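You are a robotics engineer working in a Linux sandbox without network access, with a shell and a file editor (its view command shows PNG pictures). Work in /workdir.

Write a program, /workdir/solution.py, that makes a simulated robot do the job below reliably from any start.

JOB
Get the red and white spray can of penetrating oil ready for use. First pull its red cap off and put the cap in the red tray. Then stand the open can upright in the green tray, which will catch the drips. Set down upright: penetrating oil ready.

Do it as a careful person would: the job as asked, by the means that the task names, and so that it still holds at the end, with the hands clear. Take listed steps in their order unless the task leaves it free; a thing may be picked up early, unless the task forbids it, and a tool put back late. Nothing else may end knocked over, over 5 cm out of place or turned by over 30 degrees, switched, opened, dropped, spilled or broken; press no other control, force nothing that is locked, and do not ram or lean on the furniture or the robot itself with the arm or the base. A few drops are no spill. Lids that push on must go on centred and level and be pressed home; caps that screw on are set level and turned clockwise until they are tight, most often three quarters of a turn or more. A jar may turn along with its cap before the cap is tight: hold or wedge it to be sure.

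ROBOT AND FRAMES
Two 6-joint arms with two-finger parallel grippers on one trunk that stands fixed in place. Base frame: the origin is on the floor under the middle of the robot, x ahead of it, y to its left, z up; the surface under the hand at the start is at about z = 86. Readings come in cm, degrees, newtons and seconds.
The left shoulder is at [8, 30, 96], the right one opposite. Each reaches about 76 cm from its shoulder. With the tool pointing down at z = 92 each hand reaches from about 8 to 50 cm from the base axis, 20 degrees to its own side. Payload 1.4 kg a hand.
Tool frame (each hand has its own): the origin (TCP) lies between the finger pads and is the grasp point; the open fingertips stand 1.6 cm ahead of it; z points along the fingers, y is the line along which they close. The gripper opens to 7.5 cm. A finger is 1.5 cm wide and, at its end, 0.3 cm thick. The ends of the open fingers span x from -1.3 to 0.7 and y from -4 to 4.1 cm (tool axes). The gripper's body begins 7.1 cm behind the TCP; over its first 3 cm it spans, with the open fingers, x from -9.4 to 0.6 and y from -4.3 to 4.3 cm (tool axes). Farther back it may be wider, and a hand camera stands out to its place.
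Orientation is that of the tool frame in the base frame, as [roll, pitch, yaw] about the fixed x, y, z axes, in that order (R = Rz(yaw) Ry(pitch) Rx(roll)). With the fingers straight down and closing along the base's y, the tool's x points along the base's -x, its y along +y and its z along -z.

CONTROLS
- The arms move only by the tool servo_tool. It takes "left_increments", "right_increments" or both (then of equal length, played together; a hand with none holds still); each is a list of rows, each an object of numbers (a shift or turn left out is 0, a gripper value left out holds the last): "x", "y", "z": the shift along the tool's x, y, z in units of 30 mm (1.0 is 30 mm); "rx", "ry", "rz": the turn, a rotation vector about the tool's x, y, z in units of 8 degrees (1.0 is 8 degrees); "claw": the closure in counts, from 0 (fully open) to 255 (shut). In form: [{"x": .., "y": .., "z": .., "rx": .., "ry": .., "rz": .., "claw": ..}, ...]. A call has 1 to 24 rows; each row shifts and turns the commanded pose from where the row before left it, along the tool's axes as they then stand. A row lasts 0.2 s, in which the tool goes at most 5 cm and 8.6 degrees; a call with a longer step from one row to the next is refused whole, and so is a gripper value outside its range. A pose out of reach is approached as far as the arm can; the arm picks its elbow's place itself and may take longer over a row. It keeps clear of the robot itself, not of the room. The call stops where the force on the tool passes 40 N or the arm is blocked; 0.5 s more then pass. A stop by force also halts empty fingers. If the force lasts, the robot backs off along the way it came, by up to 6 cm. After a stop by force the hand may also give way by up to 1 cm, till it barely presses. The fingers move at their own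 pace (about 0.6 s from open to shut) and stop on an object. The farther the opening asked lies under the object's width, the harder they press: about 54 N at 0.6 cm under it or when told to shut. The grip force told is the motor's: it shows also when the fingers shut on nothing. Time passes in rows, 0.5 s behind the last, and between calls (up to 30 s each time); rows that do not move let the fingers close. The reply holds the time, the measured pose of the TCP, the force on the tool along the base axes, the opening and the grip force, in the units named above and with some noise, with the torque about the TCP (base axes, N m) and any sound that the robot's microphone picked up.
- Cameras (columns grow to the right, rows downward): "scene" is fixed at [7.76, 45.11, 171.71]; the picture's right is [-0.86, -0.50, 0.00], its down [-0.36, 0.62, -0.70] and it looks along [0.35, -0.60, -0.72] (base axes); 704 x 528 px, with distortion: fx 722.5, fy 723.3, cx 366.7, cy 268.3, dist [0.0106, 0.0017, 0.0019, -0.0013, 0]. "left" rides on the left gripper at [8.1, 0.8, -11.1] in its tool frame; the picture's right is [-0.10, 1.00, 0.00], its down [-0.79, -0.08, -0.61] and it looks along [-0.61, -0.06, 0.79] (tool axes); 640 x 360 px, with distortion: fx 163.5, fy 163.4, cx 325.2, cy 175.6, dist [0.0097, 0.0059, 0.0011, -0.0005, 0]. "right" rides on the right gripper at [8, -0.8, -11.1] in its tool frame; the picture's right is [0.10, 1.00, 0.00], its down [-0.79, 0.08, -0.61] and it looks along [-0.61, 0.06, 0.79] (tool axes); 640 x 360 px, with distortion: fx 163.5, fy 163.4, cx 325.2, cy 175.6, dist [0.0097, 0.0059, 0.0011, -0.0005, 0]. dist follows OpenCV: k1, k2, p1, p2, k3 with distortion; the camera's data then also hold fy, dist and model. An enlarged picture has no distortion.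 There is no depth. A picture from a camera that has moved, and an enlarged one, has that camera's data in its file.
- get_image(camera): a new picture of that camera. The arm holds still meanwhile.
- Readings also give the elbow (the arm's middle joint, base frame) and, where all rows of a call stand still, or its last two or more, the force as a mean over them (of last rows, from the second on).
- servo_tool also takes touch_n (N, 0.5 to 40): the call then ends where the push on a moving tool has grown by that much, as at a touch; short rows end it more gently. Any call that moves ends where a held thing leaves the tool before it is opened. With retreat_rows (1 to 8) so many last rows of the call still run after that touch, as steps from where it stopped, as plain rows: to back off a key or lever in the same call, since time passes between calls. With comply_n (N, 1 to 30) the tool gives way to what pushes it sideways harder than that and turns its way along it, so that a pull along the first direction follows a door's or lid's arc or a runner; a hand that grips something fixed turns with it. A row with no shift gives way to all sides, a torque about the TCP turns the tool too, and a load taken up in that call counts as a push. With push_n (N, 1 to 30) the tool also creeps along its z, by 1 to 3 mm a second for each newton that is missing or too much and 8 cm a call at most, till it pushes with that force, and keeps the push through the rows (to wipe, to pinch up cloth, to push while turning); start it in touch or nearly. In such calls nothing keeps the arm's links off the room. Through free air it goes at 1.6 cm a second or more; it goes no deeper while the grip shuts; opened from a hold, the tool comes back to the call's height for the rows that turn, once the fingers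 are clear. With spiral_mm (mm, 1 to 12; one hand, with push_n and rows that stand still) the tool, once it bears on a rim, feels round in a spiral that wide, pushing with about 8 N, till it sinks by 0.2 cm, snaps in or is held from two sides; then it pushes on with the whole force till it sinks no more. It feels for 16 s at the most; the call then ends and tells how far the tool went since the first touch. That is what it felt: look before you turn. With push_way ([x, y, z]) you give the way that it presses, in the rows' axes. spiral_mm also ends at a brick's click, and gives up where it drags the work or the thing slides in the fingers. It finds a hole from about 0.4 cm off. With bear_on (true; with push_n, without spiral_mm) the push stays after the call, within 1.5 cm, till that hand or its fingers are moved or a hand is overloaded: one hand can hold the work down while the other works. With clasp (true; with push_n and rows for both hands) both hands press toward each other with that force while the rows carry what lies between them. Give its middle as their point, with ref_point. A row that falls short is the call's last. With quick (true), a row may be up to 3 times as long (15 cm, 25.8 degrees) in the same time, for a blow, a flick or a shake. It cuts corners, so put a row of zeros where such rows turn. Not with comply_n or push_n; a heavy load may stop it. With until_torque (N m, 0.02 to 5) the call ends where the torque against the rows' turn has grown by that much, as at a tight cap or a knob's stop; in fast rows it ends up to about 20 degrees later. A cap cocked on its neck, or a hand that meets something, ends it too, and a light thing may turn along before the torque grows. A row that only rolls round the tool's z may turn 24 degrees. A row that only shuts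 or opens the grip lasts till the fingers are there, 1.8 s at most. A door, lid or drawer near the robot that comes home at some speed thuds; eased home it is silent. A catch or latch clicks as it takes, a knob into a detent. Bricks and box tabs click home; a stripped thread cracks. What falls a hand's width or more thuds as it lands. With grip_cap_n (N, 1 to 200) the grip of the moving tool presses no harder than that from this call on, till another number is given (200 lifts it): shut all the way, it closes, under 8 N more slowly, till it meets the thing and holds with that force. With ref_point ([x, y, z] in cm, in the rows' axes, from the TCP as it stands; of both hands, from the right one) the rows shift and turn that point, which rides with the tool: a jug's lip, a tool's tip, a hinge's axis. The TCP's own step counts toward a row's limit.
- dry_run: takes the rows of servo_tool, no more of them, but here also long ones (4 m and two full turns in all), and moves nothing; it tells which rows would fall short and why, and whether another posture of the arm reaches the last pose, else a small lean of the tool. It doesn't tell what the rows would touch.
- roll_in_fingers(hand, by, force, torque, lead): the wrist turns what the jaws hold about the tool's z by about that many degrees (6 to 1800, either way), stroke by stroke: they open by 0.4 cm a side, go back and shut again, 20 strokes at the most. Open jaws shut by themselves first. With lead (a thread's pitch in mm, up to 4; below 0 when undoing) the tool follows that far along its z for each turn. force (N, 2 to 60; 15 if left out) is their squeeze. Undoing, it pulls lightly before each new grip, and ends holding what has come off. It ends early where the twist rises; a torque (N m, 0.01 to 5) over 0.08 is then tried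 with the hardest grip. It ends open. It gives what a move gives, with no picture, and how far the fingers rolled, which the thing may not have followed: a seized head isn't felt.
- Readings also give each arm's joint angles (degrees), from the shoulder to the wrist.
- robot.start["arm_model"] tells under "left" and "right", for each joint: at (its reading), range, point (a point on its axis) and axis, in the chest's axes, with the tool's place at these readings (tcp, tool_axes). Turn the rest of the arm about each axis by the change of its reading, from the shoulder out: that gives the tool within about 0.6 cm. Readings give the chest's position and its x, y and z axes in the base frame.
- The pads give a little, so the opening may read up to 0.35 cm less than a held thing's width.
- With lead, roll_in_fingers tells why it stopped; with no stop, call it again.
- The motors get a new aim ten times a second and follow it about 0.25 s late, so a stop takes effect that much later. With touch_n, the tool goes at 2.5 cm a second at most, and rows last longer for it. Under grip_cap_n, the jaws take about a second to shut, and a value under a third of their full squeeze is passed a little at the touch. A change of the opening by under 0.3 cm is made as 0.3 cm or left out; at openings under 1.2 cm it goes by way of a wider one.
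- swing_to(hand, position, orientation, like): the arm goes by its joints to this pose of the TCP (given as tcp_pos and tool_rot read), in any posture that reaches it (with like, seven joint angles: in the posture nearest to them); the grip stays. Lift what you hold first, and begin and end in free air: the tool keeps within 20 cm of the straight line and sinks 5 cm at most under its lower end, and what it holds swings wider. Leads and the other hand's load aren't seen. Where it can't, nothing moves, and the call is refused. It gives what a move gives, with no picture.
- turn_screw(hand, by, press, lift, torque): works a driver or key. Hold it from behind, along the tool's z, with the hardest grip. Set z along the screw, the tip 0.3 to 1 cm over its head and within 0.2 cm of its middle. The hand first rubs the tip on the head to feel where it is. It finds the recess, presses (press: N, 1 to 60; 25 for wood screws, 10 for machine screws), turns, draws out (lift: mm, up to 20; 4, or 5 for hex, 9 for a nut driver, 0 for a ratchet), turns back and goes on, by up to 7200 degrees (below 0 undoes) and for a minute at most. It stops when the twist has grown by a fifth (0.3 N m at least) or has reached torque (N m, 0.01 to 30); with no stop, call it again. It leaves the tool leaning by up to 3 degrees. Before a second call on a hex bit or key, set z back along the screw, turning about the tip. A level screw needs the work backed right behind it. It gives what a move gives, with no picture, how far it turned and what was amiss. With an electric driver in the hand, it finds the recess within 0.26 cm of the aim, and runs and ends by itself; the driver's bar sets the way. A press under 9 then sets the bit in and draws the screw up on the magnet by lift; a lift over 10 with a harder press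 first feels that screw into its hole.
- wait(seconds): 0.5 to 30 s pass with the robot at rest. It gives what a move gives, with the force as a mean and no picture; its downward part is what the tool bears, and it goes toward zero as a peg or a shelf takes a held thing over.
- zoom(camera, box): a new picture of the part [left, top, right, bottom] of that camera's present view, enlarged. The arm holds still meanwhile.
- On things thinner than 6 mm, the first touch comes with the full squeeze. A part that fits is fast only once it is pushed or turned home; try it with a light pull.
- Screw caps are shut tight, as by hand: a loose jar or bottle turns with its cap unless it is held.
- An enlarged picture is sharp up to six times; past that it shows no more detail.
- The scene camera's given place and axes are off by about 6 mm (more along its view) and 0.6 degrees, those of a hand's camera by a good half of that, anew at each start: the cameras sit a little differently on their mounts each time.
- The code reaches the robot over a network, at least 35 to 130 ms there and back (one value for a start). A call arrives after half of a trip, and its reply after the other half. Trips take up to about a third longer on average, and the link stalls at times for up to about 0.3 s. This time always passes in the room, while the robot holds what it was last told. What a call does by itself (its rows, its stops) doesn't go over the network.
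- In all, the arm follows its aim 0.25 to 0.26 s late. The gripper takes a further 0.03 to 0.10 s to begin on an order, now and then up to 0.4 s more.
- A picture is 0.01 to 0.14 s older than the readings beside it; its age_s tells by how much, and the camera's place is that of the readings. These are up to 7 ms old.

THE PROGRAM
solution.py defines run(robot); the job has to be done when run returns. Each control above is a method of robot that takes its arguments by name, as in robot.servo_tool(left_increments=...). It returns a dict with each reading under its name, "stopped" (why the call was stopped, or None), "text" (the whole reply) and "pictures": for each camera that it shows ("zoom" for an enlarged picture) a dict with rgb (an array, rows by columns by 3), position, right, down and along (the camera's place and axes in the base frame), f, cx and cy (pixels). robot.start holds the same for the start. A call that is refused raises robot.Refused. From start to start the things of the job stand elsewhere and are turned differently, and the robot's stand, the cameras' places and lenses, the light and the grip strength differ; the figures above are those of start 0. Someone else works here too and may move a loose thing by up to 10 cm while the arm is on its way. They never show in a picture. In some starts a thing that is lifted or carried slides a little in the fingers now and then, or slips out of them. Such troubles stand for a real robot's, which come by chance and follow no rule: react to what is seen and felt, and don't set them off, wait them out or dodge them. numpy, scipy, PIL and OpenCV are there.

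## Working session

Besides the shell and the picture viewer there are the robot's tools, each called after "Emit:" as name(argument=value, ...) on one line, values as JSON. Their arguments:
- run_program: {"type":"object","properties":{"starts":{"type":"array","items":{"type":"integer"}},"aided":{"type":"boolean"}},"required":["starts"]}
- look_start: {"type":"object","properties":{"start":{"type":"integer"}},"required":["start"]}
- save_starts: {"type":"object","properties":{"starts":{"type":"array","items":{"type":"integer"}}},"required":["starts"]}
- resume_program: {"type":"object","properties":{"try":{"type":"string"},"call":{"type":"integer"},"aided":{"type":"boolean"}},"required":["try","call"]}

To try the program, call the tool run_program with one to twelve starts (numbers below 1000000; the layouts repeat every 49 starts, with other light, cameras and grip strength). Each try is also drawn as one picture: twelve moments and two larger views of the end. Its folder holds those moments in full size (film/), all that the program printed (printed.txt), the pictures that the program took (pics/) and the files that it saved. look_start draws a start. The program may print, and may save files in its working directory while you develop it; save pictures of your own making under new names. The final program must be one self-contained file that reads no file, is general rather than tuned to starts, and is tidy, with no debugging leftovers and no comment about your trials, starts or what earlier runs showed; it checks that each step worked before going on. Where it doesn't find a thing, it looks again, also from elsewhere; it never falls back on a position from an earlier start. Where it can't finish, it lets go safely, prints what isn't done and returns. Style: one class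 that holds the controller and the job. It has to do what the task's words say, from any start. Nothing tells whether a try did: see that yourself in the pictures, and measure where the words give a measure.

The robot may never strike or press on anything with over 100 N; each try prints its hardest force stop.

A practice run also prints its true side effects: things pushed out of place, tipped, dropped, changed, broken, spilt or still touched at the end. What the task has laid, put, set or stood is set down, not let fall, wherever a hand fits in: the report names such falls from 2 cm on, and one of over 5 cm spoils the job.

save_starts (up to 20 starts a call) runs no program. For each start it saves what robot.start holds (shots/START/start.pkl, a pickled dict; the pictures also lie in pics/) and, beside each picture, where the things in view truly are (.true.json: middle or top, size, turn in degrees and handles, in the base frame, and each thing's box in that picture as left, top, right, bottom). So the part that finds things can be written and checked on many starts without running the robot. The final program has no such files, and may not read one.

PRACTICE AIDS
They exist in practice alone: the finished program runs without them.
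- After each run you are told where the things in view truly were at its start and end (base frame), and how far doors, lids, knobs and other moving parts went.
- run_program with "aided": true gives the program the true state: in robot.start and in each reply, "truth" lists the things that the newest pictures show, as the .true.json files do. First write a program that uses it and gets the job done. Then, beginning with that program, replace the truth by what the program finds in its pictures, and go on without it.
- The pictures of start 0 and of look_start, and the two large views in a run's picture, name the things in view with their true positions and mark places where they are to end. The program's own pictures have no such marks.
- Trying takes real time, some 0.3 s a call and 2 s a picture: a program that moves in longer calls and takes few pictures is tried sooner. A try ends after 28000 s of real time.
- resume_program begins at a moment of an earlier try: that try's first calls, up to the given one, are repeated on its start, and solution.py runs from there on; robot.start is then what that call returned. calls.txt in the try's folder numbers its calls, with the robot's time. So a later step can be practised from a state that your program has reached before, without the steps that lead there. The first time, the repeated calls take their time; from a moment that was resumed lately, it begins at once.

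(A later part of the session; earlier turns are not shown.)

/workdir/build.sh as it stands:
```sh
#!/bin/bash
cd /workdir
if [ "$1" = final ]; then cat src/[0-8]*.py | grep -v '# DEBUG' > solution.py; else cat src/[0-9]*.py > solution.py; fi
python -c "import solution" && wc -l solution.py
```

Emit:
run_program(starts=[112,120])

```text
start 112: the program ran to its end; ended at 141 s after 119 calls; force stops 0; side effects: none; picture: runs/028_start112/film.png
truly, at the start (base frame, cm): penetrating oil can middle [55.9, -7.1, 94.1], turned 80.0 degrees; reject tray top [51.6, 22.1, 86.4], turned -87.0 degrees; good tray top [40.8, -20.9, 86.4], turned -59.0 degrees; green pass tray middle [40.8, -20.9, 87.5], turned -59.0 degrees; red reject tray middle [51.6, 22.1, 87.5], turned -87.0 degrees; yellow clip tray middle [70.0, 42.0, 87.5], turned -90.0 degrees; pliers middle [65.3, -38.2, 86.8], turned -80.0 degrees; scorched ring middle [66.0, 6.0, 86.3], turned -90.0 degrees; lid middle [55.9, -7.1, 101.3], turned 80.0 degrees; hex key middle [66.0, -15.0, 86.2], turned -82.0 degrees; socket screw middle [63.5, -2.1, 86.5], turned -102.0 degrees; scorched ring middle [71.0, 4.8, 86.3], turned -90.0 degrees; blue ring tray middle [70.0, 57.0, 87.7], turned -90.0 degrees; insulating tape middle [67.0, -51.0, 86.9], turned -90.0 degrees; spanner middle [72.0, -19.0, 86.4], turned -94.0 degrees; air silencer middle [82.0, 28.0, 91.0], turned -90.0 degrees
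truly, at the end (base frame, cm): penetrating oil can middle [41.9, -20.8, 94.5], turned 120.0 degrees; reject tray top [51.8, 22.0, 86.4], turned -87.0 degrees; good tray top [41.2, -20.9, 86.4], turned -59.0 degrees; green pass tray middle [41.2, -20.9, 87.5], turned -59.0 degrees; lid middle [52.1, 21.3, 88.7], turned -175.0 degrees; red reject tray middle [51.8, 22.0, 87.5], turned -87.0 degrees; pliers middle [65.3, -38.2, 86.8], turned -80.0 degrees
truly, parts that move: blue release sleeve slides from 0 (shut) to 5 (open) mm: -0 at the start, -0 to -0 on the way, -0 at the end; ring feeder switch turns from -22 (shut) to 22 (open) degrees: -22 at the start, -22 to -22 on the way, -22 at the end; clip feeder switch turns from -22 (shut) to 22 (open) degrees: -22 at the start, -22 to -22 on the way, -22 at the end; ring feeder speed dial turns from -120 (shut) to 120 (open) degrees: 0 at the start, 0 to 0 on the way, 0 at the end; console start button slides from 0 (shut) to 4 (open) mm: -0 at the start, -0 to -0 on the way, -0 at the end
Penetrating oil ready.

start 120: the program ran to its end; ended at 150 s after 124 calls; force stops 0; side effects: none; picture: runs/028_start120/film.png
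truly, at the start (base frame, cm): penetrating oil can middle [64.6, 8.6, 94.1], turned -163.0 degrees; reject tray top [72.6, 21.7, 86.4], turned 47.0 degrees; good tray top [60.0, -15.5, 86.4], turned 72.0 degrees; green pass tray middle [60.0, -15.5, 87.5], turned 72.0 degrees; red reject tray middle [72.6, 21.7, 87.5], turned 47.0 degrees; lid middle [64.6, 8.6, 101.3], turned -163.0 degrees; pliers middle [85.3, -33.2, 86.8], turned -80.0 degrees
truly, at the end (base frame, cm): penetrating oil can middle [60.4, -15.3, 94.5], turned -136.0 degrees; reject tray top [72.9, 21.7, 86.4], turned 47.0 degrees; green pass tray middle [60.3, -15.4, 87.5], turned 72.0 degrees
Penetrating oil ready.
```

View /workdir/runs/028_start120/film.png

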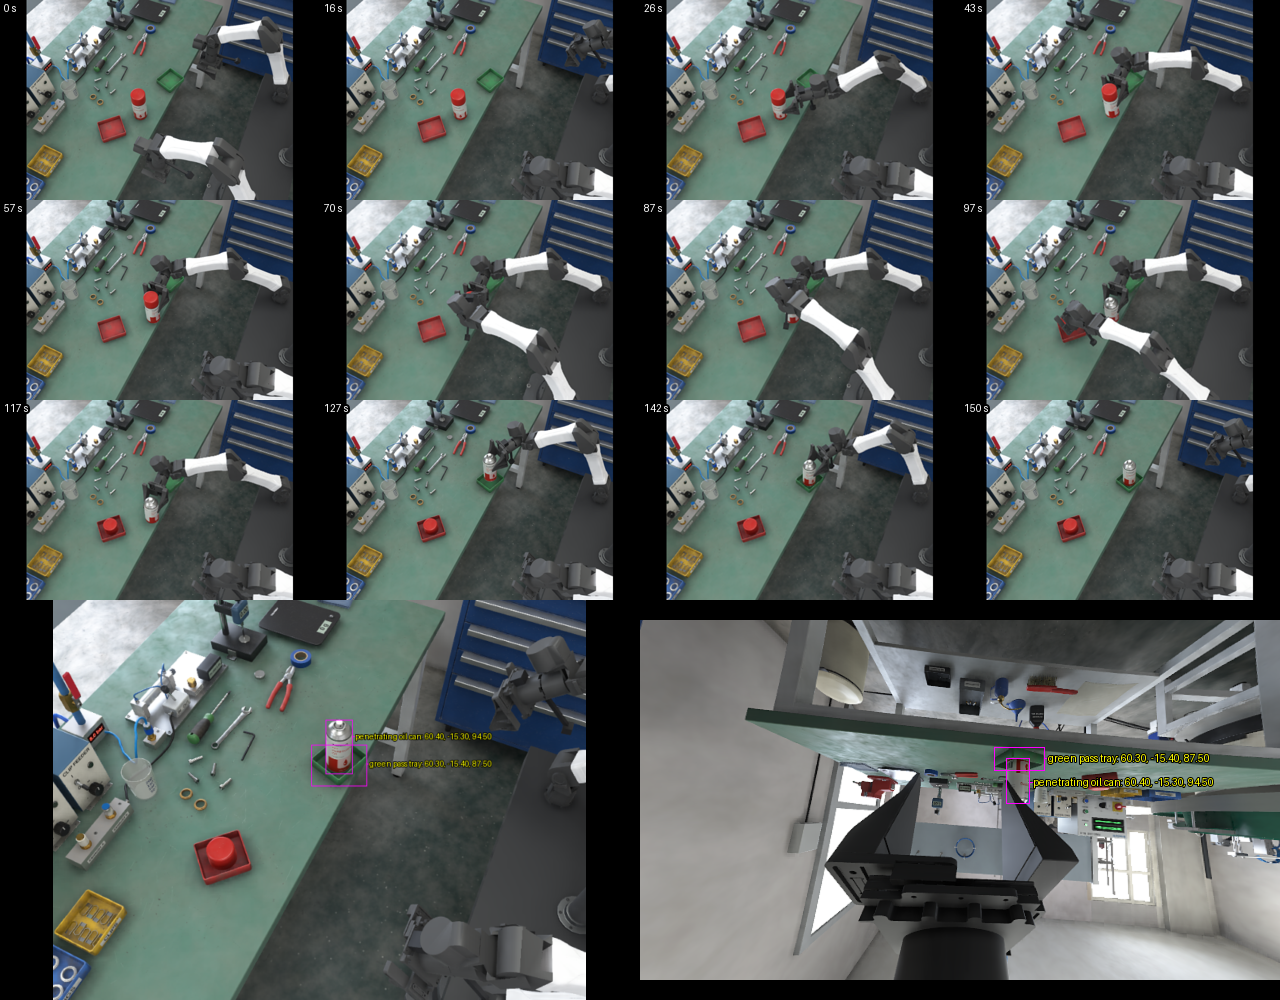

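Emit:
run_program(starts=[40,41,43,44,45,46,47,48,2024,5310,77777,431208])

```text
start 40: the program ran to its end; ended at 139 s after 119 calls; force stops 0; side effects: none; picture: runs/029_start40/film.png
truly, at the start (base frame, cm): penetrating oil can middle [46.3, -3.2, 94.1], turned 164.0 degrees; reject tray top [51.7, 15.3, 86.4], turned -157.0 degrees; good tray top [47.3, -21.2, 86.4], turned 52.0 degrees; green pass tray middle [47.3, -21.2, 87.5], turned 52.0 degrees; red reject tray middle [51.7, 15.3, 87.5], turned -157.0 degrees; pliers middle [65.3, -33.2, 86.8], turned -80.0 degrees; lid middle [46.3, -3.2, 101.3], turned 164.0 degrees; insulating tape middle [67.0, -46.0, 86.9], turned -90.0 degrees; hex key middle [66.0, -10.0, 86.2], turned -82.0 degrees; scorched ring middle [66.0, 11.0, 86.3], turned -90.0 degrees; yellow clip tray middle [70.0, 47.0, 87.5], turned -90.0 degrees; steel setting disc middle [75.0, -35.0, 86.5], turned -90.0 degrees; socket screw middle [63.5, 2.9, 86.5], turned -102.0 degrees; spanner middle [72.0, -14.0, 86.4], turned -94.0 degrees; scorched ring middle [71.0, 9.8, 86.3], turned -90.0 degrees; spring clip middle [73.6, 49.7, 86.6], turned -88.0 degrees
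truly, at the end (base frame, cm): penetrating oil can middle [48.4, -20.8, 94.5], turned 147.0 degrees; reject tray top [52.0, 15.0, 86.4], turned -157.0 degrees; good tray top [47.8, -21.0, 86.4], turned 53.0 degrees; green pass tray middle [47.8, -21.0, 87.5], turned 53.0 degrees; lid middle [52.3, 14.7, 88.7], turned -156.0 degrees; red reject tray middle [52.0, 15.0, 87.5], turned -157.0 degrees; pliers middle [65.3, -33.2, 86.8], turned -80.0 degrees
truly, parts that move: parts scale tare button slides from 0 (shut) to 2 (open) mm: -0 at the start, -0 to -0 on the way, -0 at the end
Penetrating oil ready.

start 41: the program ran to its end; ended at 175 s after 150 calls; force stops 0; side effects: none; picture: runs/029_start41/film.png
truly, at the start (base frame, cm): penetrating oil can middle [46.2, 2.7, 94.1], turned -34.0 degrees; reject tray top [50.9, 30.8, 86.4], turned 68.0 degrees; good tray top [42.5, -24.9, 86.4], turned 87.0 degrees; green pass tray middle [42.5, -24.9, 87.5], turned 87.0 degrees; red reject tray middle [50.9, 30.8, 87.5], turned 68.0 degrees; pliers middle [65.3, -33.2, 86.8], turned -80.0 degrees; lid middle [46.2, 2.7, 101.3], turned -34.0 degrees; hex key middle [66.0, -10.0, 86.2], turned -82.0 degrees; scorched ring middle [66.0, 11.0, 86.3], turned -90.0 degrees; yellow clip tray middle [70.0, 47.0, 87.5], turned -90.0 degrees; steel setting disc middle [75.0, -35.0, 86.5], turned -90.0 degrees; spanner middle [72.0, -14.0, 86.4], turned -94.0 degrees; socket screw middle [63.5, 2.9, 86.5], turned -102.0 degrees; scorched ring middle [71.0, 9.8, 86.3], turned -90.0 degrees; socket screw middle [72.2, 4.8, 86.5], turned -21.0 degrees; socket screw middle [68.7, 0.4, 86.5], turned -66.0 degrees
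truly, at the end (base frame, cm): penetrating oil can middle [44.5, -24.8, 94.5], turned -85.0 degrees; reject tray top [51.3, 30.6, 86.4], turned 68.0 degrees; good tray top [44.3, -24.6, 86.4], turned 87.0 degrees; green pass tray middle [44.3, -24.6, 87.5], turned 87.0 degrees; lid middle [51.2, 30.3, 88.7], turned 1.0 degrees; red reject tray middle [51.3, 30.6, 87.5], turned 68.0 degrees; pliers middle [65.3, -33.2, 86.8], turned -80.0 degrees
Setback: the load has slid in the right hand.
Penetrating oil ready.

start 43: the program ran to its end; ended at 183 s after 149 calls; force stops 0; side effects: none; picture: runs/029_start43/film.png
truly, at the start (base frame, cm): penetrating oil can middle [47.6, 6.6, 94.1], turned 145.0 degrees; reject tray top [53.6, 25.3, 86.4], turned -57.0 degrees; good tray top [46.2, -6.0, 86.4], turned -82.0 degrees; red reject tray middle [53.6, 25.3, 87.5], turned -57.0 degrees; green pass tray middle [46.2, -6.0, 87.5], turned -82.0 degrees; lid middle [47.6, 6.6, 101.3], turned 145.0 degrees; scorched ring middle [66.0, 16.0, 86.3], turned -90.0 degrees; socket screw middle [63.5, 7.9, 86.5], turned -102.0 degrees; spring clip middle [66.5, 49.6, 86.6], turned -85.0 degrees; spring clip middle [68.2, 49.8, 86.6], turned 88.0 degrees; scorched ring middle [71.0, 14.8, 86.3], turned -90.0 degrees; hex key middle [66.0, -5.0, 86.2], turned -82.0 degrees; spring clip middle [66.4, 54.5, 86.6], turned 91.0 degrees; spring clip middle [70.0, 50.0, 86.6], turned -92.0 degrees; yellow clip tray middle [70.0, 52.0, 87.5], turned -90.0 degrees; spring clip middle [68.2, 54.5, 86.6], turned -89.0 degrees
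truly, at the end (base frame, cm): penetrating oil can middle [47.0, -5.9, 94.5], turned -171.0 degrees; reject tray top [53.8, 25.1, 86.4], turned -57.0 degrees; good tray top [46.4, -5.9, 86.4], turned -82.0 degrees; lid middle [54.3, 25.0, 88.7], turned -120.0 degrees; red reject tray middle [53.8, 25.1, 87.5], turned -57.0 degrees; green pass tray middle [46.4, -5.9, 87.5], turned -82.0 degrees; pliers middle [65.3, -28.2, 86.8], turned -80.0 degrees
truly, parts that move: parts scale tare button slides from 0 (shut) to 2 (open) mm: -0 at the start, -0 to -0 on the way, -0 at the end; hand valve lever turns from -20 (shut) to 20 (open) degrees: -20 at the start, -20 to -20 on the way, -20 at the end
Setback: the load has slid in the right hand.
Penetrating oil ready.

start 44: the program ran to its end; ended at 147 s after 120 calls; force stops 0; side effects: none; picture: runs/029_start44/film.png
truly, at the start (base frame, cm): penetrating oil can middle [48.1, -4.8, 94.1], turned 130.0 degrees; reject tray top [54.2, 19.9, 86.4], turned -90.0 degrees; good tray top [49.4, -20.7, 86.4], turned -33.0 degrees; green pass tray middle [49.4, -20.7, 87.5], turned -33.0 degrees; red reject tray middle [54.2, 19.9, 87.5], turned -90.0 degrees; lid middle [48.1, -4.8, 101.3], turned 130.0 degrees; pliers middle [70.3, -38.2, 86.8], turned -80.0 degrees; hex key middle [71.0, -15.0, 86.2], turned -82.0 degrees; yellow clip tray middle [75.0, 42.0, 87.5], turned -90.0 degrees; insulating tape middle [72.0, -51.0, 86.9], turned -90.0 degrees; spanner middle [77.0, -19.0, 86.4], turned -94.0 degrees; scorched ring middle [71.0, 6.0, 86.3], turned -90.0 degrees; socket screw middle [68.5, -2.1, 86.5], turned -102.0 degrees; steel setting disc middle [80.0, -40.0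, 86.5], turned -90.0 degrees; socket screw middle [73.7, -4.6, 86.5], turned -66.0 degrees; scorched ring middle [76.0, 4.8, 86.3], turned -90.0 degrees
truly, at the end (base frame, cm): penetrating oil can middle [49.1, -20.4, 94.5], turned 129.0 degrees; reject tray top [55.1, 19.6, 86.4], turned -90.0 degrees; good tray top [49.6, -20.5, 86.4], turned -33.0 degrees; green pass tray middle [49.6, -20.5, 87.5], turned -33.0 degrees; lid middle [55.6, 19.0, 88.7], turned -172.0 degrees; red reject tray middle [55.1, 19.6, 87.5], turned -90.0 degrees
truly, parts that move: clip feeder switch turns from -22 (shut) to 22 (open) degrees: -22 at the start, -22 to -22 on the way, -22 at the end
Penetrating oil ready.

start 45: the program ran to its end; ended at 132 s after 111 calls; force stops 0; side effects: none; picture: runs/029_start45/film.png
truly, at the start (base frame, cm): penetrating oil can middle [47.1, -0.1, 94.1], turned 20.0 degrees; reject tray top [45.1, 14.5, 86.4], turned 44.0 degrees; good tray top [51.3, -21.0, 86.4], turned -124.0 degrees; green pass tray middle [51.3, -21.0, 87.5], turned -124.0 degrees; red reject tray middle [45.1, 14.5, 87.5], turned 44.0 degrees; pliers middle [65.3, -33.2, 86.8], turned -80.0 degrees; hex key middle [66.0, -10.0, 86.2], turned -82.0 degrees; insulating tape middle [67.0, -46.0, 86.9], turned -90.0 degrees; scorched ring middle [66.0, 11.0, 86.3], turned -90.0 degrees; lid middle [47.1, -0.1, 101.3], turned 20.0 degrees; yellow clip tray middle [70.0, 47.0, 87.5], turned -90.0 degrees; spanner middle [72.0, -14.0, 86.4], turned -94.0 degrees; steel setting disc middle [75.0, -35.0, 86.5], turned -90.0 degrees; socket screw middle [63.5, 2.9, 86.5], turned -102.0 degrees; scorched ring middle [71.0, 9.8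, 86.3], turned -90.0 degrees; spring clip middle [73.6, 49.7, 86.6], turned -88.0 degrees
truly, at the end (base frame, cm): penetrating oil can middle [52.3, -21.0, 94.5], turned 5.0 degrees; reject tray top [45.2, 14.1, 86.4], turned 44.0 degrees; good tray top [51.5, -20.9, 86.4], turned -124.0 degrees; lid middle [45.0, 13.6, 88.7], turned 51.0 degrees; red reject tray middle [45.2, 14.1, 87.5], turned 44.0 degrees; green pass tray middle [51.5, -20.9, 87.5], turned -124.0 degrees; pliers middle [65.3, -33.2, 86.8], turned -80.0 degrees
truly, parts that move: throttle knob turns from -90 (shut) to 90 (open) degrees: 90 at the start, 90 to 90 on the way, 90 at the end; gauge plunger slides from 0 (shut) to 40 (open) mm: -0 at the start, -0 to -0 on the way, -0 at the end
Penetrating oil ready.

start 46: the program ran to its end; ended at 145 s after 119 calls; force stops 0; side effects: none; picture: runs/029_start46/film.png
truly, at the start (base frame, cm): penetrating oil can middle [54.6, -5.4, 94.1], turned 129.0 degrees; reject tray top [43.4, 10.8, 86.4], turned 135.0 degrees; good tray top [51.9, -20.1, 86.4], turned -29.0 degrees; green pass tray middle [51.9, -20.1, 87.5], turned -29.0 degrees; red reject tray middle [43.4, 10.8, 87.5], turned 135.0 degrees; pliers middle [65.3, -33.2, 86.8], turned -80.0 degrees; lid middle [54.6, -5.4, 101.3], turned 129.0 degrees; hex key middle [66.0, -10.0, 86.2], turned -82.0 degrees; insulating tape middle [67.0, -46.0, 86.9], turned -90.0 degrees; scorched ring middle [66.0, 11.0, 86.3], turned -90.0 degrees; yellow clip tray middle [70.0, 47.0, 87.5], turned -90.0 degrees; spanner middle [72.0, -14.0, 86.4], turned -94.0 degrees; socket screw middle [63.5, 2.9, 86.5], turned -102.0 degrees; spring clip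 middle [73.6, 45.1, 86.6], turned 86.0 degrees; scorched ring middle [71.0, 9.8, 86.3], turned -90.0 degrees; spring clip middle [73.6, 49.7, 86.6], turned -88.0 degrees
truly, at the end (base frame, cm): penetrating oil can middle [52.2, -20.0, 94.5], turned 149.0 degrees; reject tray top [43.5, 10.3, 86.4], turned 135.0 degrees; good tray top [52.1, -19.8, 86.4], turned -29.0 degrees; lid middle [43.4, 9.6, 88.7], turned -165.0 degrees; red reject tray middle [43.5, 10.3, 87.5], turned 135.0 degrees; green pass tray middle [52.1, -19.8, 87.5], turned -29.0 degrees; pliers middle [65.3, -33.2, 86.8], turned -80.0 degrees
truly, parts that move: throttle knob turns from -90 (shut) to 90 (open) degrees: 90 at the start, 90 to 90 on the way, 90 at the end; gauge plunger slides from 0 (shut) to 40 (open) mm: -0 at the start, -0 to -0 on the way, -0 at the end
Penetrating oil ready.

start 47: the program ran to its end; ended at 140 s after 109 calls; force stops 0; side effects: none; picture: runs/029_start47/film.png
truly, at the start (base frame, cm): penetrating oil can middle [45.0, -8.8, 94.1], turned -65.0 degrees; reject tray top [55.9, 14.7, 86.4], turned -85.0 degrees; good tray top [47.4, -25.8, 86.4], turned -89.0 degrees; green pass tray middle [47.4, -25.8, 87.5], turned -89.0 degrees; red reject tray middle [55.9, 14.7, 87.5], turned -85.0 degrees; spring clip middle [66.5, 39.6, 86.6], turned -85.0 degrees; lid middle [45.0, -8.8, 101.3], turned -65.0 degrees; spring clip middle [68.2, 39.8, 86.6], turned 88.0 degrees; spring clip middle [66.4, 44.5, 86.6], turned 91.0 degrees; spring clip middle [70.0, 40.0, 86.6], turned -92.0 degrees; yellow clip tray middle [70.0, 42.0, 87.5], turned -90.0 degrees; pliers middle [65.3, -38.2, 86.8], turned -80.0 degrees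; scorched ring middle [66.0, 6.0, 86.3], turned -90.0 degrees; hex key middle [66.0, -15.0, 86.2], turned -82.0 degrees; socket screw middle [63.5, -2.1, 86.5], turned -102.0 degrees; scorched ring middle [71.0, 4.8, 86.3], turned -90.0 degrees
truly, at the end (base frame, cm): penetrating oil can middle [47.7, -24.8, 94.5], turned -76.0 degrees; good tray top [47.6, -25.6, 86.4], turned -89.0 degrees; green pass tray middle [47.6, -25.6, 87.5], turned -89.0 degrees; lid middle [56.6, 14.0, 88.7], turned -10.0 degrees; red reject tray middle [56.2, 14.5, 87.5], turned -85.0 degrees; pliers middle [65.3, -38.2, 86.8], turned -80.0 degrees; spring clip middle [66.5, 39.6, 86.6], turned -85.0 degrees
truly, parts that move: blue release sleeve slides from 0 (shut) to 5 (open) mm: -0 at the start, -0 to -0 on the way, -0 at the end; hand valve lever turns from -20 (shut) to 20 (open) degrees: -20 at the start, -20 to -20 on the way, -20 at the end; throttle knob turns from -90 (shut) to 90 (open) degrees: 90 at the start, 90 to 90 on the way, 90 at the end
Penetrating oil ready.

start 48: the program ran to its end; ended at 154 s after 126 calls; force stops 0; side effects: none; picture: runs/029_start48/film.png
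truly, at the start (base frame, cm): penetrating oil can middle [47.9, -7.3, 94.1], turned 96.0 degrees; reject tray top [54.9, 28.5, 86.4], turned 45.0 degrees; good tray top [61.6, -17.3, 86.4], turned 138.0 degrees; red reject tray middle [54.9, 28.5, 87.5], turned 45.0 degrees; green pass tray middle [61.6, -17.3, 87.5], turned 138.0 degrees; lid middle [47.9, -7.3, 101.3], turned 96.0 degrees; pliers middle [75.3, -33.2, 86.8], turned -80.0 degrees; hex key middle [76.0, -10.0, 86.2], turned -82.0 degrees; insulating tape middle [77.0, -46.0, 86.9], turned -90.0 degrees; scorched ring middle [76.0, 11.0, 86.3], turned -90.0 degrees; socket screw middle [73.5, 2.9, 86.5], turned -102.0 degrees; yellow clip tray middle [80.0, 47.0, 87.5], turned -90.0 degrees; spanner middle [82.0, -14.0, 86.4], turned -94.0 degrees
truly, at the end (base frame, cm): penetrating oil can middle [62.1, -17.7, 94.5], turned 85.0 degrees; reject tray top [55.5, 27.9, 86.4], turned 46.0 degrees; good tray top [61.7, -17.1, 86.4], turned 138.0 degrees; lid middle [55.6, 28.0, 88.7], turned 147.0 degrees; red reject tray middle [55.5, 27.9, 87.5], turned 46.0 degrees; green pass tray middle [61.7, -17.1, 87.5], turned 138.0 degrees
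truly, parts that move: gauge plunger slides from 0 (shut) to 40 (open) mm: -0 at the start, -0 to -0 on the way, -0 at the end
Penetrating oil ready.

start 2024: the program ran to its end; ended at 152 s after 126 calls; force stops 0; side effects: none; picture: runs/029_start2024/film.png
truly, at the start (base frame, cm): penetrating oil can middle [58.5, 7.7, 94.1], turned -77.0 degrees; reject tray top [57.5, 20.4, 86.4], turned -24.0 degrees; good tray top [58.2, -25.9, 86.4], turned -114.0 degrees; green pass tray middle [58.2, -25.9, 87.5], turned -114.0 degrees; red reject tray middle [57.5, 20.4, 87.5], turned -24.0 degrees; pliers middle [70.3, -28.2, 86.8], turned -80.0 degrees; lid middle [58.5, 7.7, 101.3], turned -77.0 degrees; insulating tape middle [72.0, -41.0, 86.9], turned -90.0 degrees; scorched ring middle [71.0, 16.0, 86.3], turned -90.0 degrees; socket screw middle [68.5, 7.9, 86.5], turned -102.0 degrees; spring clip middle [71.5, 49.6, 86.6], turned -85.0 degrees; hex key middle [71.0, -5.0, 86.2], turned -82.0 degrees; spring clip middle [73.2, 49.8, 86.6], turned 88.0 degrees; scorched ring middle [76.0, 14.8, 86.3], turned -90.0 degrees; steel setting disc middle [80.0, -30.0, 86.5], turned -90.0 degrees; spring clip middle [75.0, 50.0, 86.6], turned -92.0 degrees
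truly, at the end (base frame, cm): penetrating oil can middle [58.7, -26.1, 94.5], turned -108.0 degrees; reject tray top [57.7, 20.2, 86.4], turned -24.0 degrees; good tray top [58.3, -25.8, 86.4], turned -115.0 degrees; green pass tray middle [58.3, -25.8, 87.5], turned -115.0 degrees; lid middle [58.3, 19.7, 88.7], turned -37.0 degrees; red reject tray middle [57.7, 20.2, 87.5], turned -24.0 degrees
truly, parts that move: parts scale tare button slides from 0 (shut) to 2 (open) mm: -0 at the start, -0 to -0 on the way, -0 at the end; gauge plunger slides from 0 (shut) to 40 (open) mm: -0 at the start, -0 to -0 on the way, -0 at the end; throttle knob turns from -90 (shut) to 90 (open) degrees: 90 at the start, 90 to 90 on the way, 90 at the end
Penetrating oil ready.

start 5310: the program ran to its end; ended at 153 s after 131 calls; force stops 0; side effects: none; picture: runs/029_start5310/film.png
truly, at the start (base frame, cm): penetrating oil can middle [57.5, -5.0, 94.1], turned 9.0 degrees; reject tray top [59.5, 18.7, 86.4], turned 149.0 degrees; good tray top [47.0, -24.8, 86.4], turned 66.0 degrees; green pass tray middle [47.0, -24.8, 87.5], turned 66.0 degrees; red reject tray middle [59.5, 18.7, 87.5], turned 149.0 degrees; spring clip middle [71.5, 44.6, 86.6], turned -85.0 degrees; spring clip middle [73.2, 44.8, 86.6], turned 88.0 degrees; scorched ring middle [71.0, 11.0, 86.3], turned -90.0 degrees; spring clip middle [71.4, 49.5, 86.6], turned 91.0 degrees; spring clip middle [75.0, 45.0, 86.6], turned -92.0 degrees; spring clip middle [73.2, 49.5, 86.6], turned -89.0 degrees; pliers middle [70.3, -33.2, 86.8], turned -80.0 degrees; lid middle [57.5, -5.0, 101.3], turned 9.0 degrees; yellow clip tray middle [75.0, 47.0, 87.5], turned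 -90.0 degrees; socket screw middle [68.5, 2.9, 86.5], turned -102.0 degrees; spring clip middle [76.8, 44.8, 86.6], turned -87.0 degrees
truly, at the end (base frame, cm): penetrating oil can middle [47.3, -24.3, 94.5], turned 25.0 degrees; reject tray top [59.7, 18.6, 86.4], turned 149.0 degrees; good tray top [47.3, -24.7, 86.4], turned 65.0 degrees; green pass tray middle [47.3, -24.7, 87.5], turned 65.0 degrees; lid middle [59.4, 18.1, 88.7], turned 102.0 degrees; red reject tray middle [59.7, 18.6, 87.5], turned 149.0 degrees
Penetrating oil ready.

start 77777: the program ran to its end; ended at 146 s after 123 calls; force stops 0; side effects: none; picture: runs/029_start77777/film.png
truly, at the start (base frame, cm): penetrating oil can middle [55.9, -7.1, 94.1], turned 80.0 degrees; reject tray top [51.6, 22.1, 86.4], turned -87.0 degrees; good tray top [40.8, -20.9, 86.4], turned -59.0 degrees; green pass tray middle [40.8, -20.9, 87.5], turned -59.0 degrees; red reject tray middle [51.6, 22.1, 87.5], turned -87.0 degrees; yellow clip tray middle [70.0, 42.0, 87.5], turned -90.0 degrees; pliers middle [65.3, -38.2, 86.8], turned -80.0 degrees; scorched ring middle [66.0, 6.0, 86.3], turned -90.0 degrees; lid middle [55.9, -7.1, 101.3], turned 80.0 degrees; hex key middle [66.0, -15.0, 86.2], turned -82.0 degrees; socket screw middle [63.5, -2.1, 86.5], turned -102.0 degrees; scorched ring middle [71.0, 4.8, 86.3], turned -90.0 degrees; blue ring tray middle [70.0, 57.0, 87.7], turned -90.0 degrees; insulating tape middle [67.0, -51.0, 86.9], turned -90.0 degrees; spanner middle [72.0, -19.0, 86.4], turned -94.0 degrees; air silencer middle [82.0, 28.0, 91.0], turned -90.0 degrees
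truly, at the end (base frame, cm): penetrating oil can middle [41.9, -20.6, 94.5], turned 126.0 degrees; reject tray top [51.8, 21.9, 86.4], turned -87.0 degrees; good tray top [41.2, -20.8, 86.4], turned -59.0 degrees; green pass tray middle [41.2, -20.8, 87.5], turned -59.0 degrees; lid middle [52.3, 21.6, 88.7], turned -168.0 degrees; red reject tray middle [51.8, 21.9, 87.5], turned -87.0 degrees; pliers middle [65.3, -38.2, 86.8], turned -80.0 degrees
truly, parts that move: blue release sleeve slides from 0 (shut) to 5 (open) mm: -0 at the start, -0 to -0 on the way, -0 at the end; clip feeder switch turns from -22 (shut) to 22 (open) degrees: -22 at the start, -22 to -22 on the way, -22 at the end; ring feeder switch turns from -22 (shut) to 22 (open) degrees: -22 at the start, -22 to -22 on the way, -22 at the end; console start button slides from 0 (shut) to 4 (open) mm: -0 at the start, -0 to -0 on the way, -0 at the end
Penetrating oil ready.

start 431208: the program ran to its end; ended at 145 s after 118 calls; force stops 0; side effects: none; picture: runs/029_start431208/film.png
truly, at the start (base frame, cm): penetrating oil can middle [43.3, -3.0, 94.1], turned -33.0 degrees; reject tray top [44.7, 10.2, 86.4], turned 81.0 degrees; good tray top [44.6, -21.5, 86.4], turned -30.0 degrees; green pass tray middle [44.6, -21.5, 87.5], turned -30.0 degrees; red reject tray middle [44.7, 10.2, 87.5], turned 81.0 degrees; yellow clip tray middle [70.0, 42.0, 87.5], turned -90.0 degrees; lid middle [43.3, -3.0, 101.3], turned -33.0 degrees; pliers middle [65.3, -38.2, 86.8], turned -80.0 degrees; scorched ring middle [66.0, 6.0, 86.3], turned -90.0 degrees; spring clip middle [73.6, 44.7, 86.6], turned -88.0 degrees; hex key middle [66.0, -15.0, 86.2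], turned -82.0 degrees; socket screw middle [63.5, -2.1, 86.5], turned -102.0 degrees; scorched ring middle [71.0, 4.8, 86.3], turned -90.0 degrees; blue ring tray middle [70.0, 57.0, 87.7], turned -90.0 degrees; insulating tape middle [67.0, -51.0, 86.9], turned -90.0 degrees; seal ring middle [72.3, 56.9, 86.7], turned -80.0 degrees
truly, at the end (base frame, cm): penetrating oil can middle [45.6, -21.3, 94.5], turned -42.0 degrees; reject tray top [44.9, 10.0, 86.4], turned 81.0 degrees; good tray top [45.1, -21.3, 86.4], turned -30.0 degrees; green pass tray middle [45.1, -21.3, 87.5], turned -30.0 degrees; lid middle [45.3, 9.4, 88.7], turned -10.0 degrees; red reject tray middle [44.9, 10.0, 87.5], turned 81.0 degrees; pliers middle [65.3, -38.2, 86.8], turned -80.0 degrees
Penetrating oil ready.
```

View /workdir/runs/029_start41/film.png

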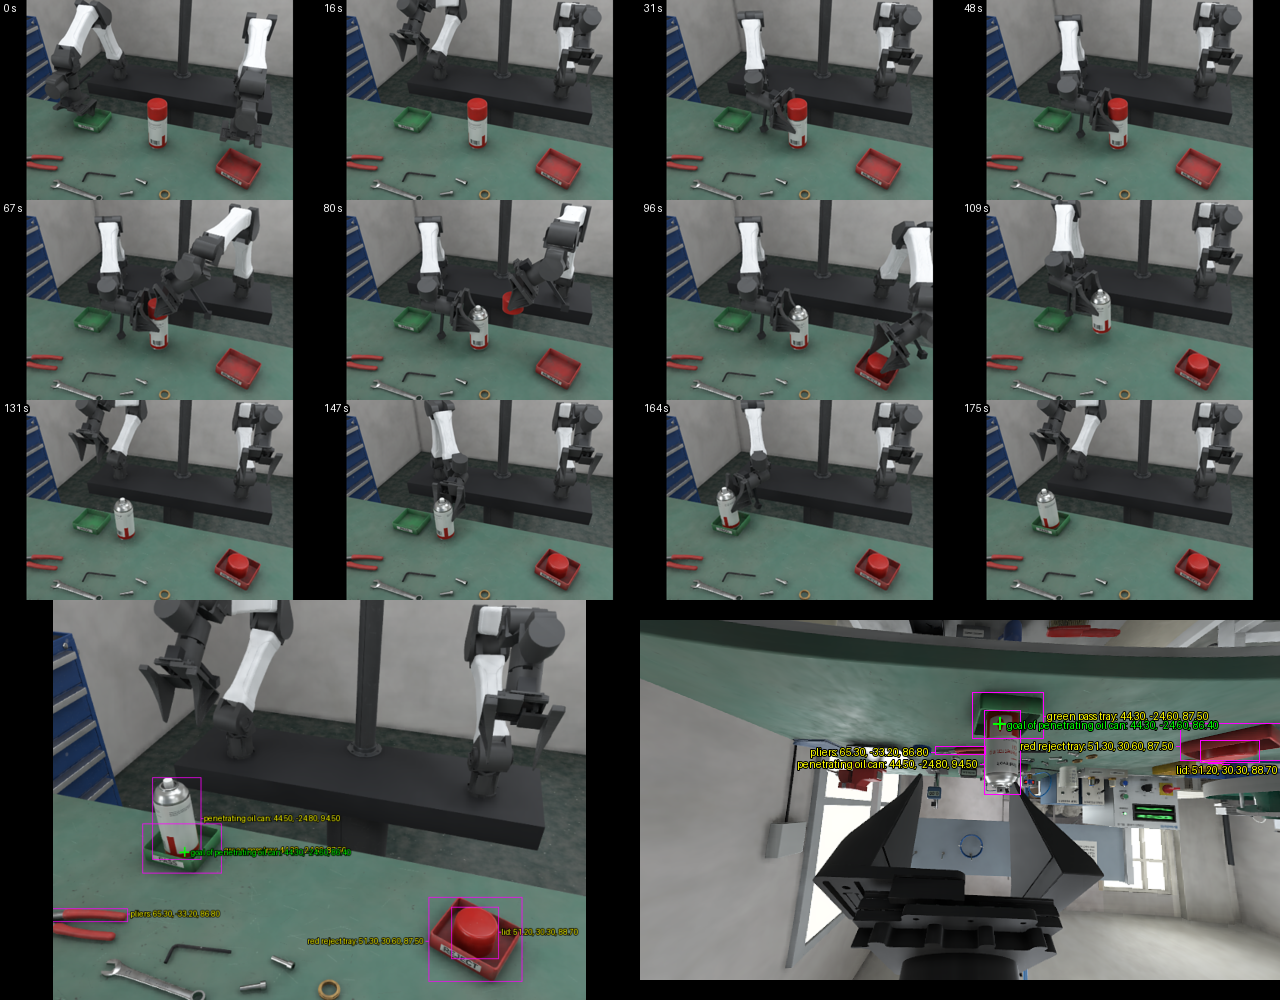

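```bash
cd /workdir && cp solution.py solution_final_029.py && ls runs/029_start41 && ls runs/029_start41/pics | grep png | tr '\n' ' ' && sed -n '88,150p' runs/029_start41/calls.txt | cut -c1-110
```

```text
calls.txt
film
film.png
pics
printed.txt
solution.py
000_left.png 000_right.png 000_scene.png 004_zoom.png 009_zoom.png 011_scene.png 013_scene.png 014_right.png 016_right.png 018_right.png 021_right.png 023_right.png 025_right.png 027_scene.png 030_right.png 034_right.png 045_right.png 046_scene.png 052_left.png 054_left.png 056_left.png 059_left.png 061_left.png 063_left.png 065_left.png 068_left.png 070_left.png 078_left.png 081_scene.png 083_left.png 086_left.png 094_left.png 102_scene.png 105_right.png 109_right.png 111_right.png 127_scene.png 129_scene.png 130_right.png 132_right.png 134_right.png 136_right.png 139_right.png 141_right.png 143_right.png 145_right.png 147_scene.png 150_right.png 153_right.png 156_right.png 157_scene.png 173_scene.png 88 104.4 s servo_tool
89 105.8 s servo_tool
90 105.9 s get_image
91 107.7 s servo_tool
92 108.9 s servo_tool
93 109.0 s get_image
94 110.8 s servo_tool
95 110.8 s get_image
96 112.3 s servo_tool
97 113.6 s servo_tool
98 115.0 s servo_tool
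99 116.4 s servo_tool
100 117.8 s servo_tool
101 119.1 s servo_tool
102 121.3 s servo_tool
103 122.7 s servo_tool
104 123.9 s servo_tool
105 125.5 s servo_tool
106 127.1 s servo_tool
107 130.6 s servo_tool
108 130.7 s get_image
109 133.8 s servo_tool
110 133.9 s get_image
111 134.2 s get_image
112 137.1 s servo_tool
113 137.2 s get_image
114 138.8 s servo_tool
115 138.9 s get_image
116 140.1 s servo_tool
117 140.2 s get_image
118 141.4 s servo_tool
119 141.4 s get_image
120 142.7 s servo_tool
121 142.7 s get_image
122 143.9 s servo_tool
123 144.0 s get_image
124 145.2 s servo_tool
125 145.3 s get_image
126 147.3 s servo_tool
127 147.4 s get_image
128 149.1 s servo_tool
129 150.3 s servo_tool
130 150.3 s get_image
131 152.2 s servo_tool
132 153.4 s servo_tool
133 153.4 s get_image
134 155.3 s servo_tool
135 155.3 s get_image
136 155.5 s get_image
137 157.1 s servo_tool
138 158.5 s servo_tool
139 159.9 s servo_tool
140 161.3 s servo_tool
141 162.6 s servo_tool
142 164.0 s servo_tool
143 165.5 s servo_tool
144 166.9 s servo_tool
145 168.3 s servo_tool
146 169.6 s servo_tool
147 171.4 s servo_tool
148 173.0 s servo_tool
149 175.2 s servo_tool
150 175.2 s get_image
```

```bash
cd /workdir && ./build.sh && python - <<'E'
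from PIL import Image
d='runs/029_start41/pics/'
ims=[Image.open(d+n).crop((60,230,330,420)).resize((540,380)) for n in('127_scene.png','147_scene.png','157_scene.png','173_scene.png')]
W=Image.new('RGB',(1080,760))
for i,m in enumerate(ims):W.paste(m,(540*(i%2),380*(i//2)))
W.save('v/s41.png')
E
```

```text
1152 solution.py
```

Emit:
run_program(starts=[41], aided=true)

```text
start 41: the program ran to its end; ended at 202 s after 168 calls; force stops 0; side effects: none; picture: runs/030_start41/film.png
truly, at the start (base frame, cm): penetrating oil can middle [46.2, 2.7, 94.1], turned -34.0 degrees; reject tray top [50.9, 30.8, 86.4], turned 68.0 degrees; good tray top [42.5, -24.9, 86.4], turned 87.0 degrees; green pass tray middle [42.5, -24.9, 87.5], turned 87.0 degrees; red reject tray middle [50.9, 30.8, 87.5], turned 68.0 degrees; pliers middle [65.3, -33.2, 86.8], turned -80.0 degrees; lid middle [46.2, 2.7, 101.3], turned -34.0 degrees; hex key middle [66.0, -10.0, 86.2], turned -82.0 degrees; scorched ring middle [66.0, 11.0, 86.3], turned -90.0 degrees; yellow clip tray middle [70.0, 47.0, 87.5], turned -90.0 degrees; steel setting disc middle [75.0, -35.0, 86.5], turned -90.0 degrees; spanner middle [72.0, -14.0, 86.4], turned -94.0 degrees; socket screw middle [63.5, 2.9, 86.5], turned -102.0 degrees; scorched ring middle [71.0, 9.8, 86.3], turned -90.0 degrees; socket screw middle [72.2, 4.8, 86.5], turned -21.0 degrees; socket screw middle [68.7, 0.4, 86.5], turned -66.0 degrees
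truly, at the end (base frame, cm): penetrating oil can middle [43.5, -24.8, 94.5], turned -26.0 degrees; reject tray top [51.3, 30.8, 86.4], turned 68.0 degrees; good tray top [43.0, -24.6, 86.4], turned 87.0 degrees; green pass tray middle [43.0, -24.6, 87.5], turned 87.0 degrees; lid middle [51.2, 30.6, 88.7], turned 179.0 degrees; red reject tray middle [51.3, 30.8, 87.5], turned 68.0 degrees; pliers middle [65.3, -33.2, 86.8], turned -80.0 degrees
Setback: the left hand has lost its load.
Penetrating oil ready.
```

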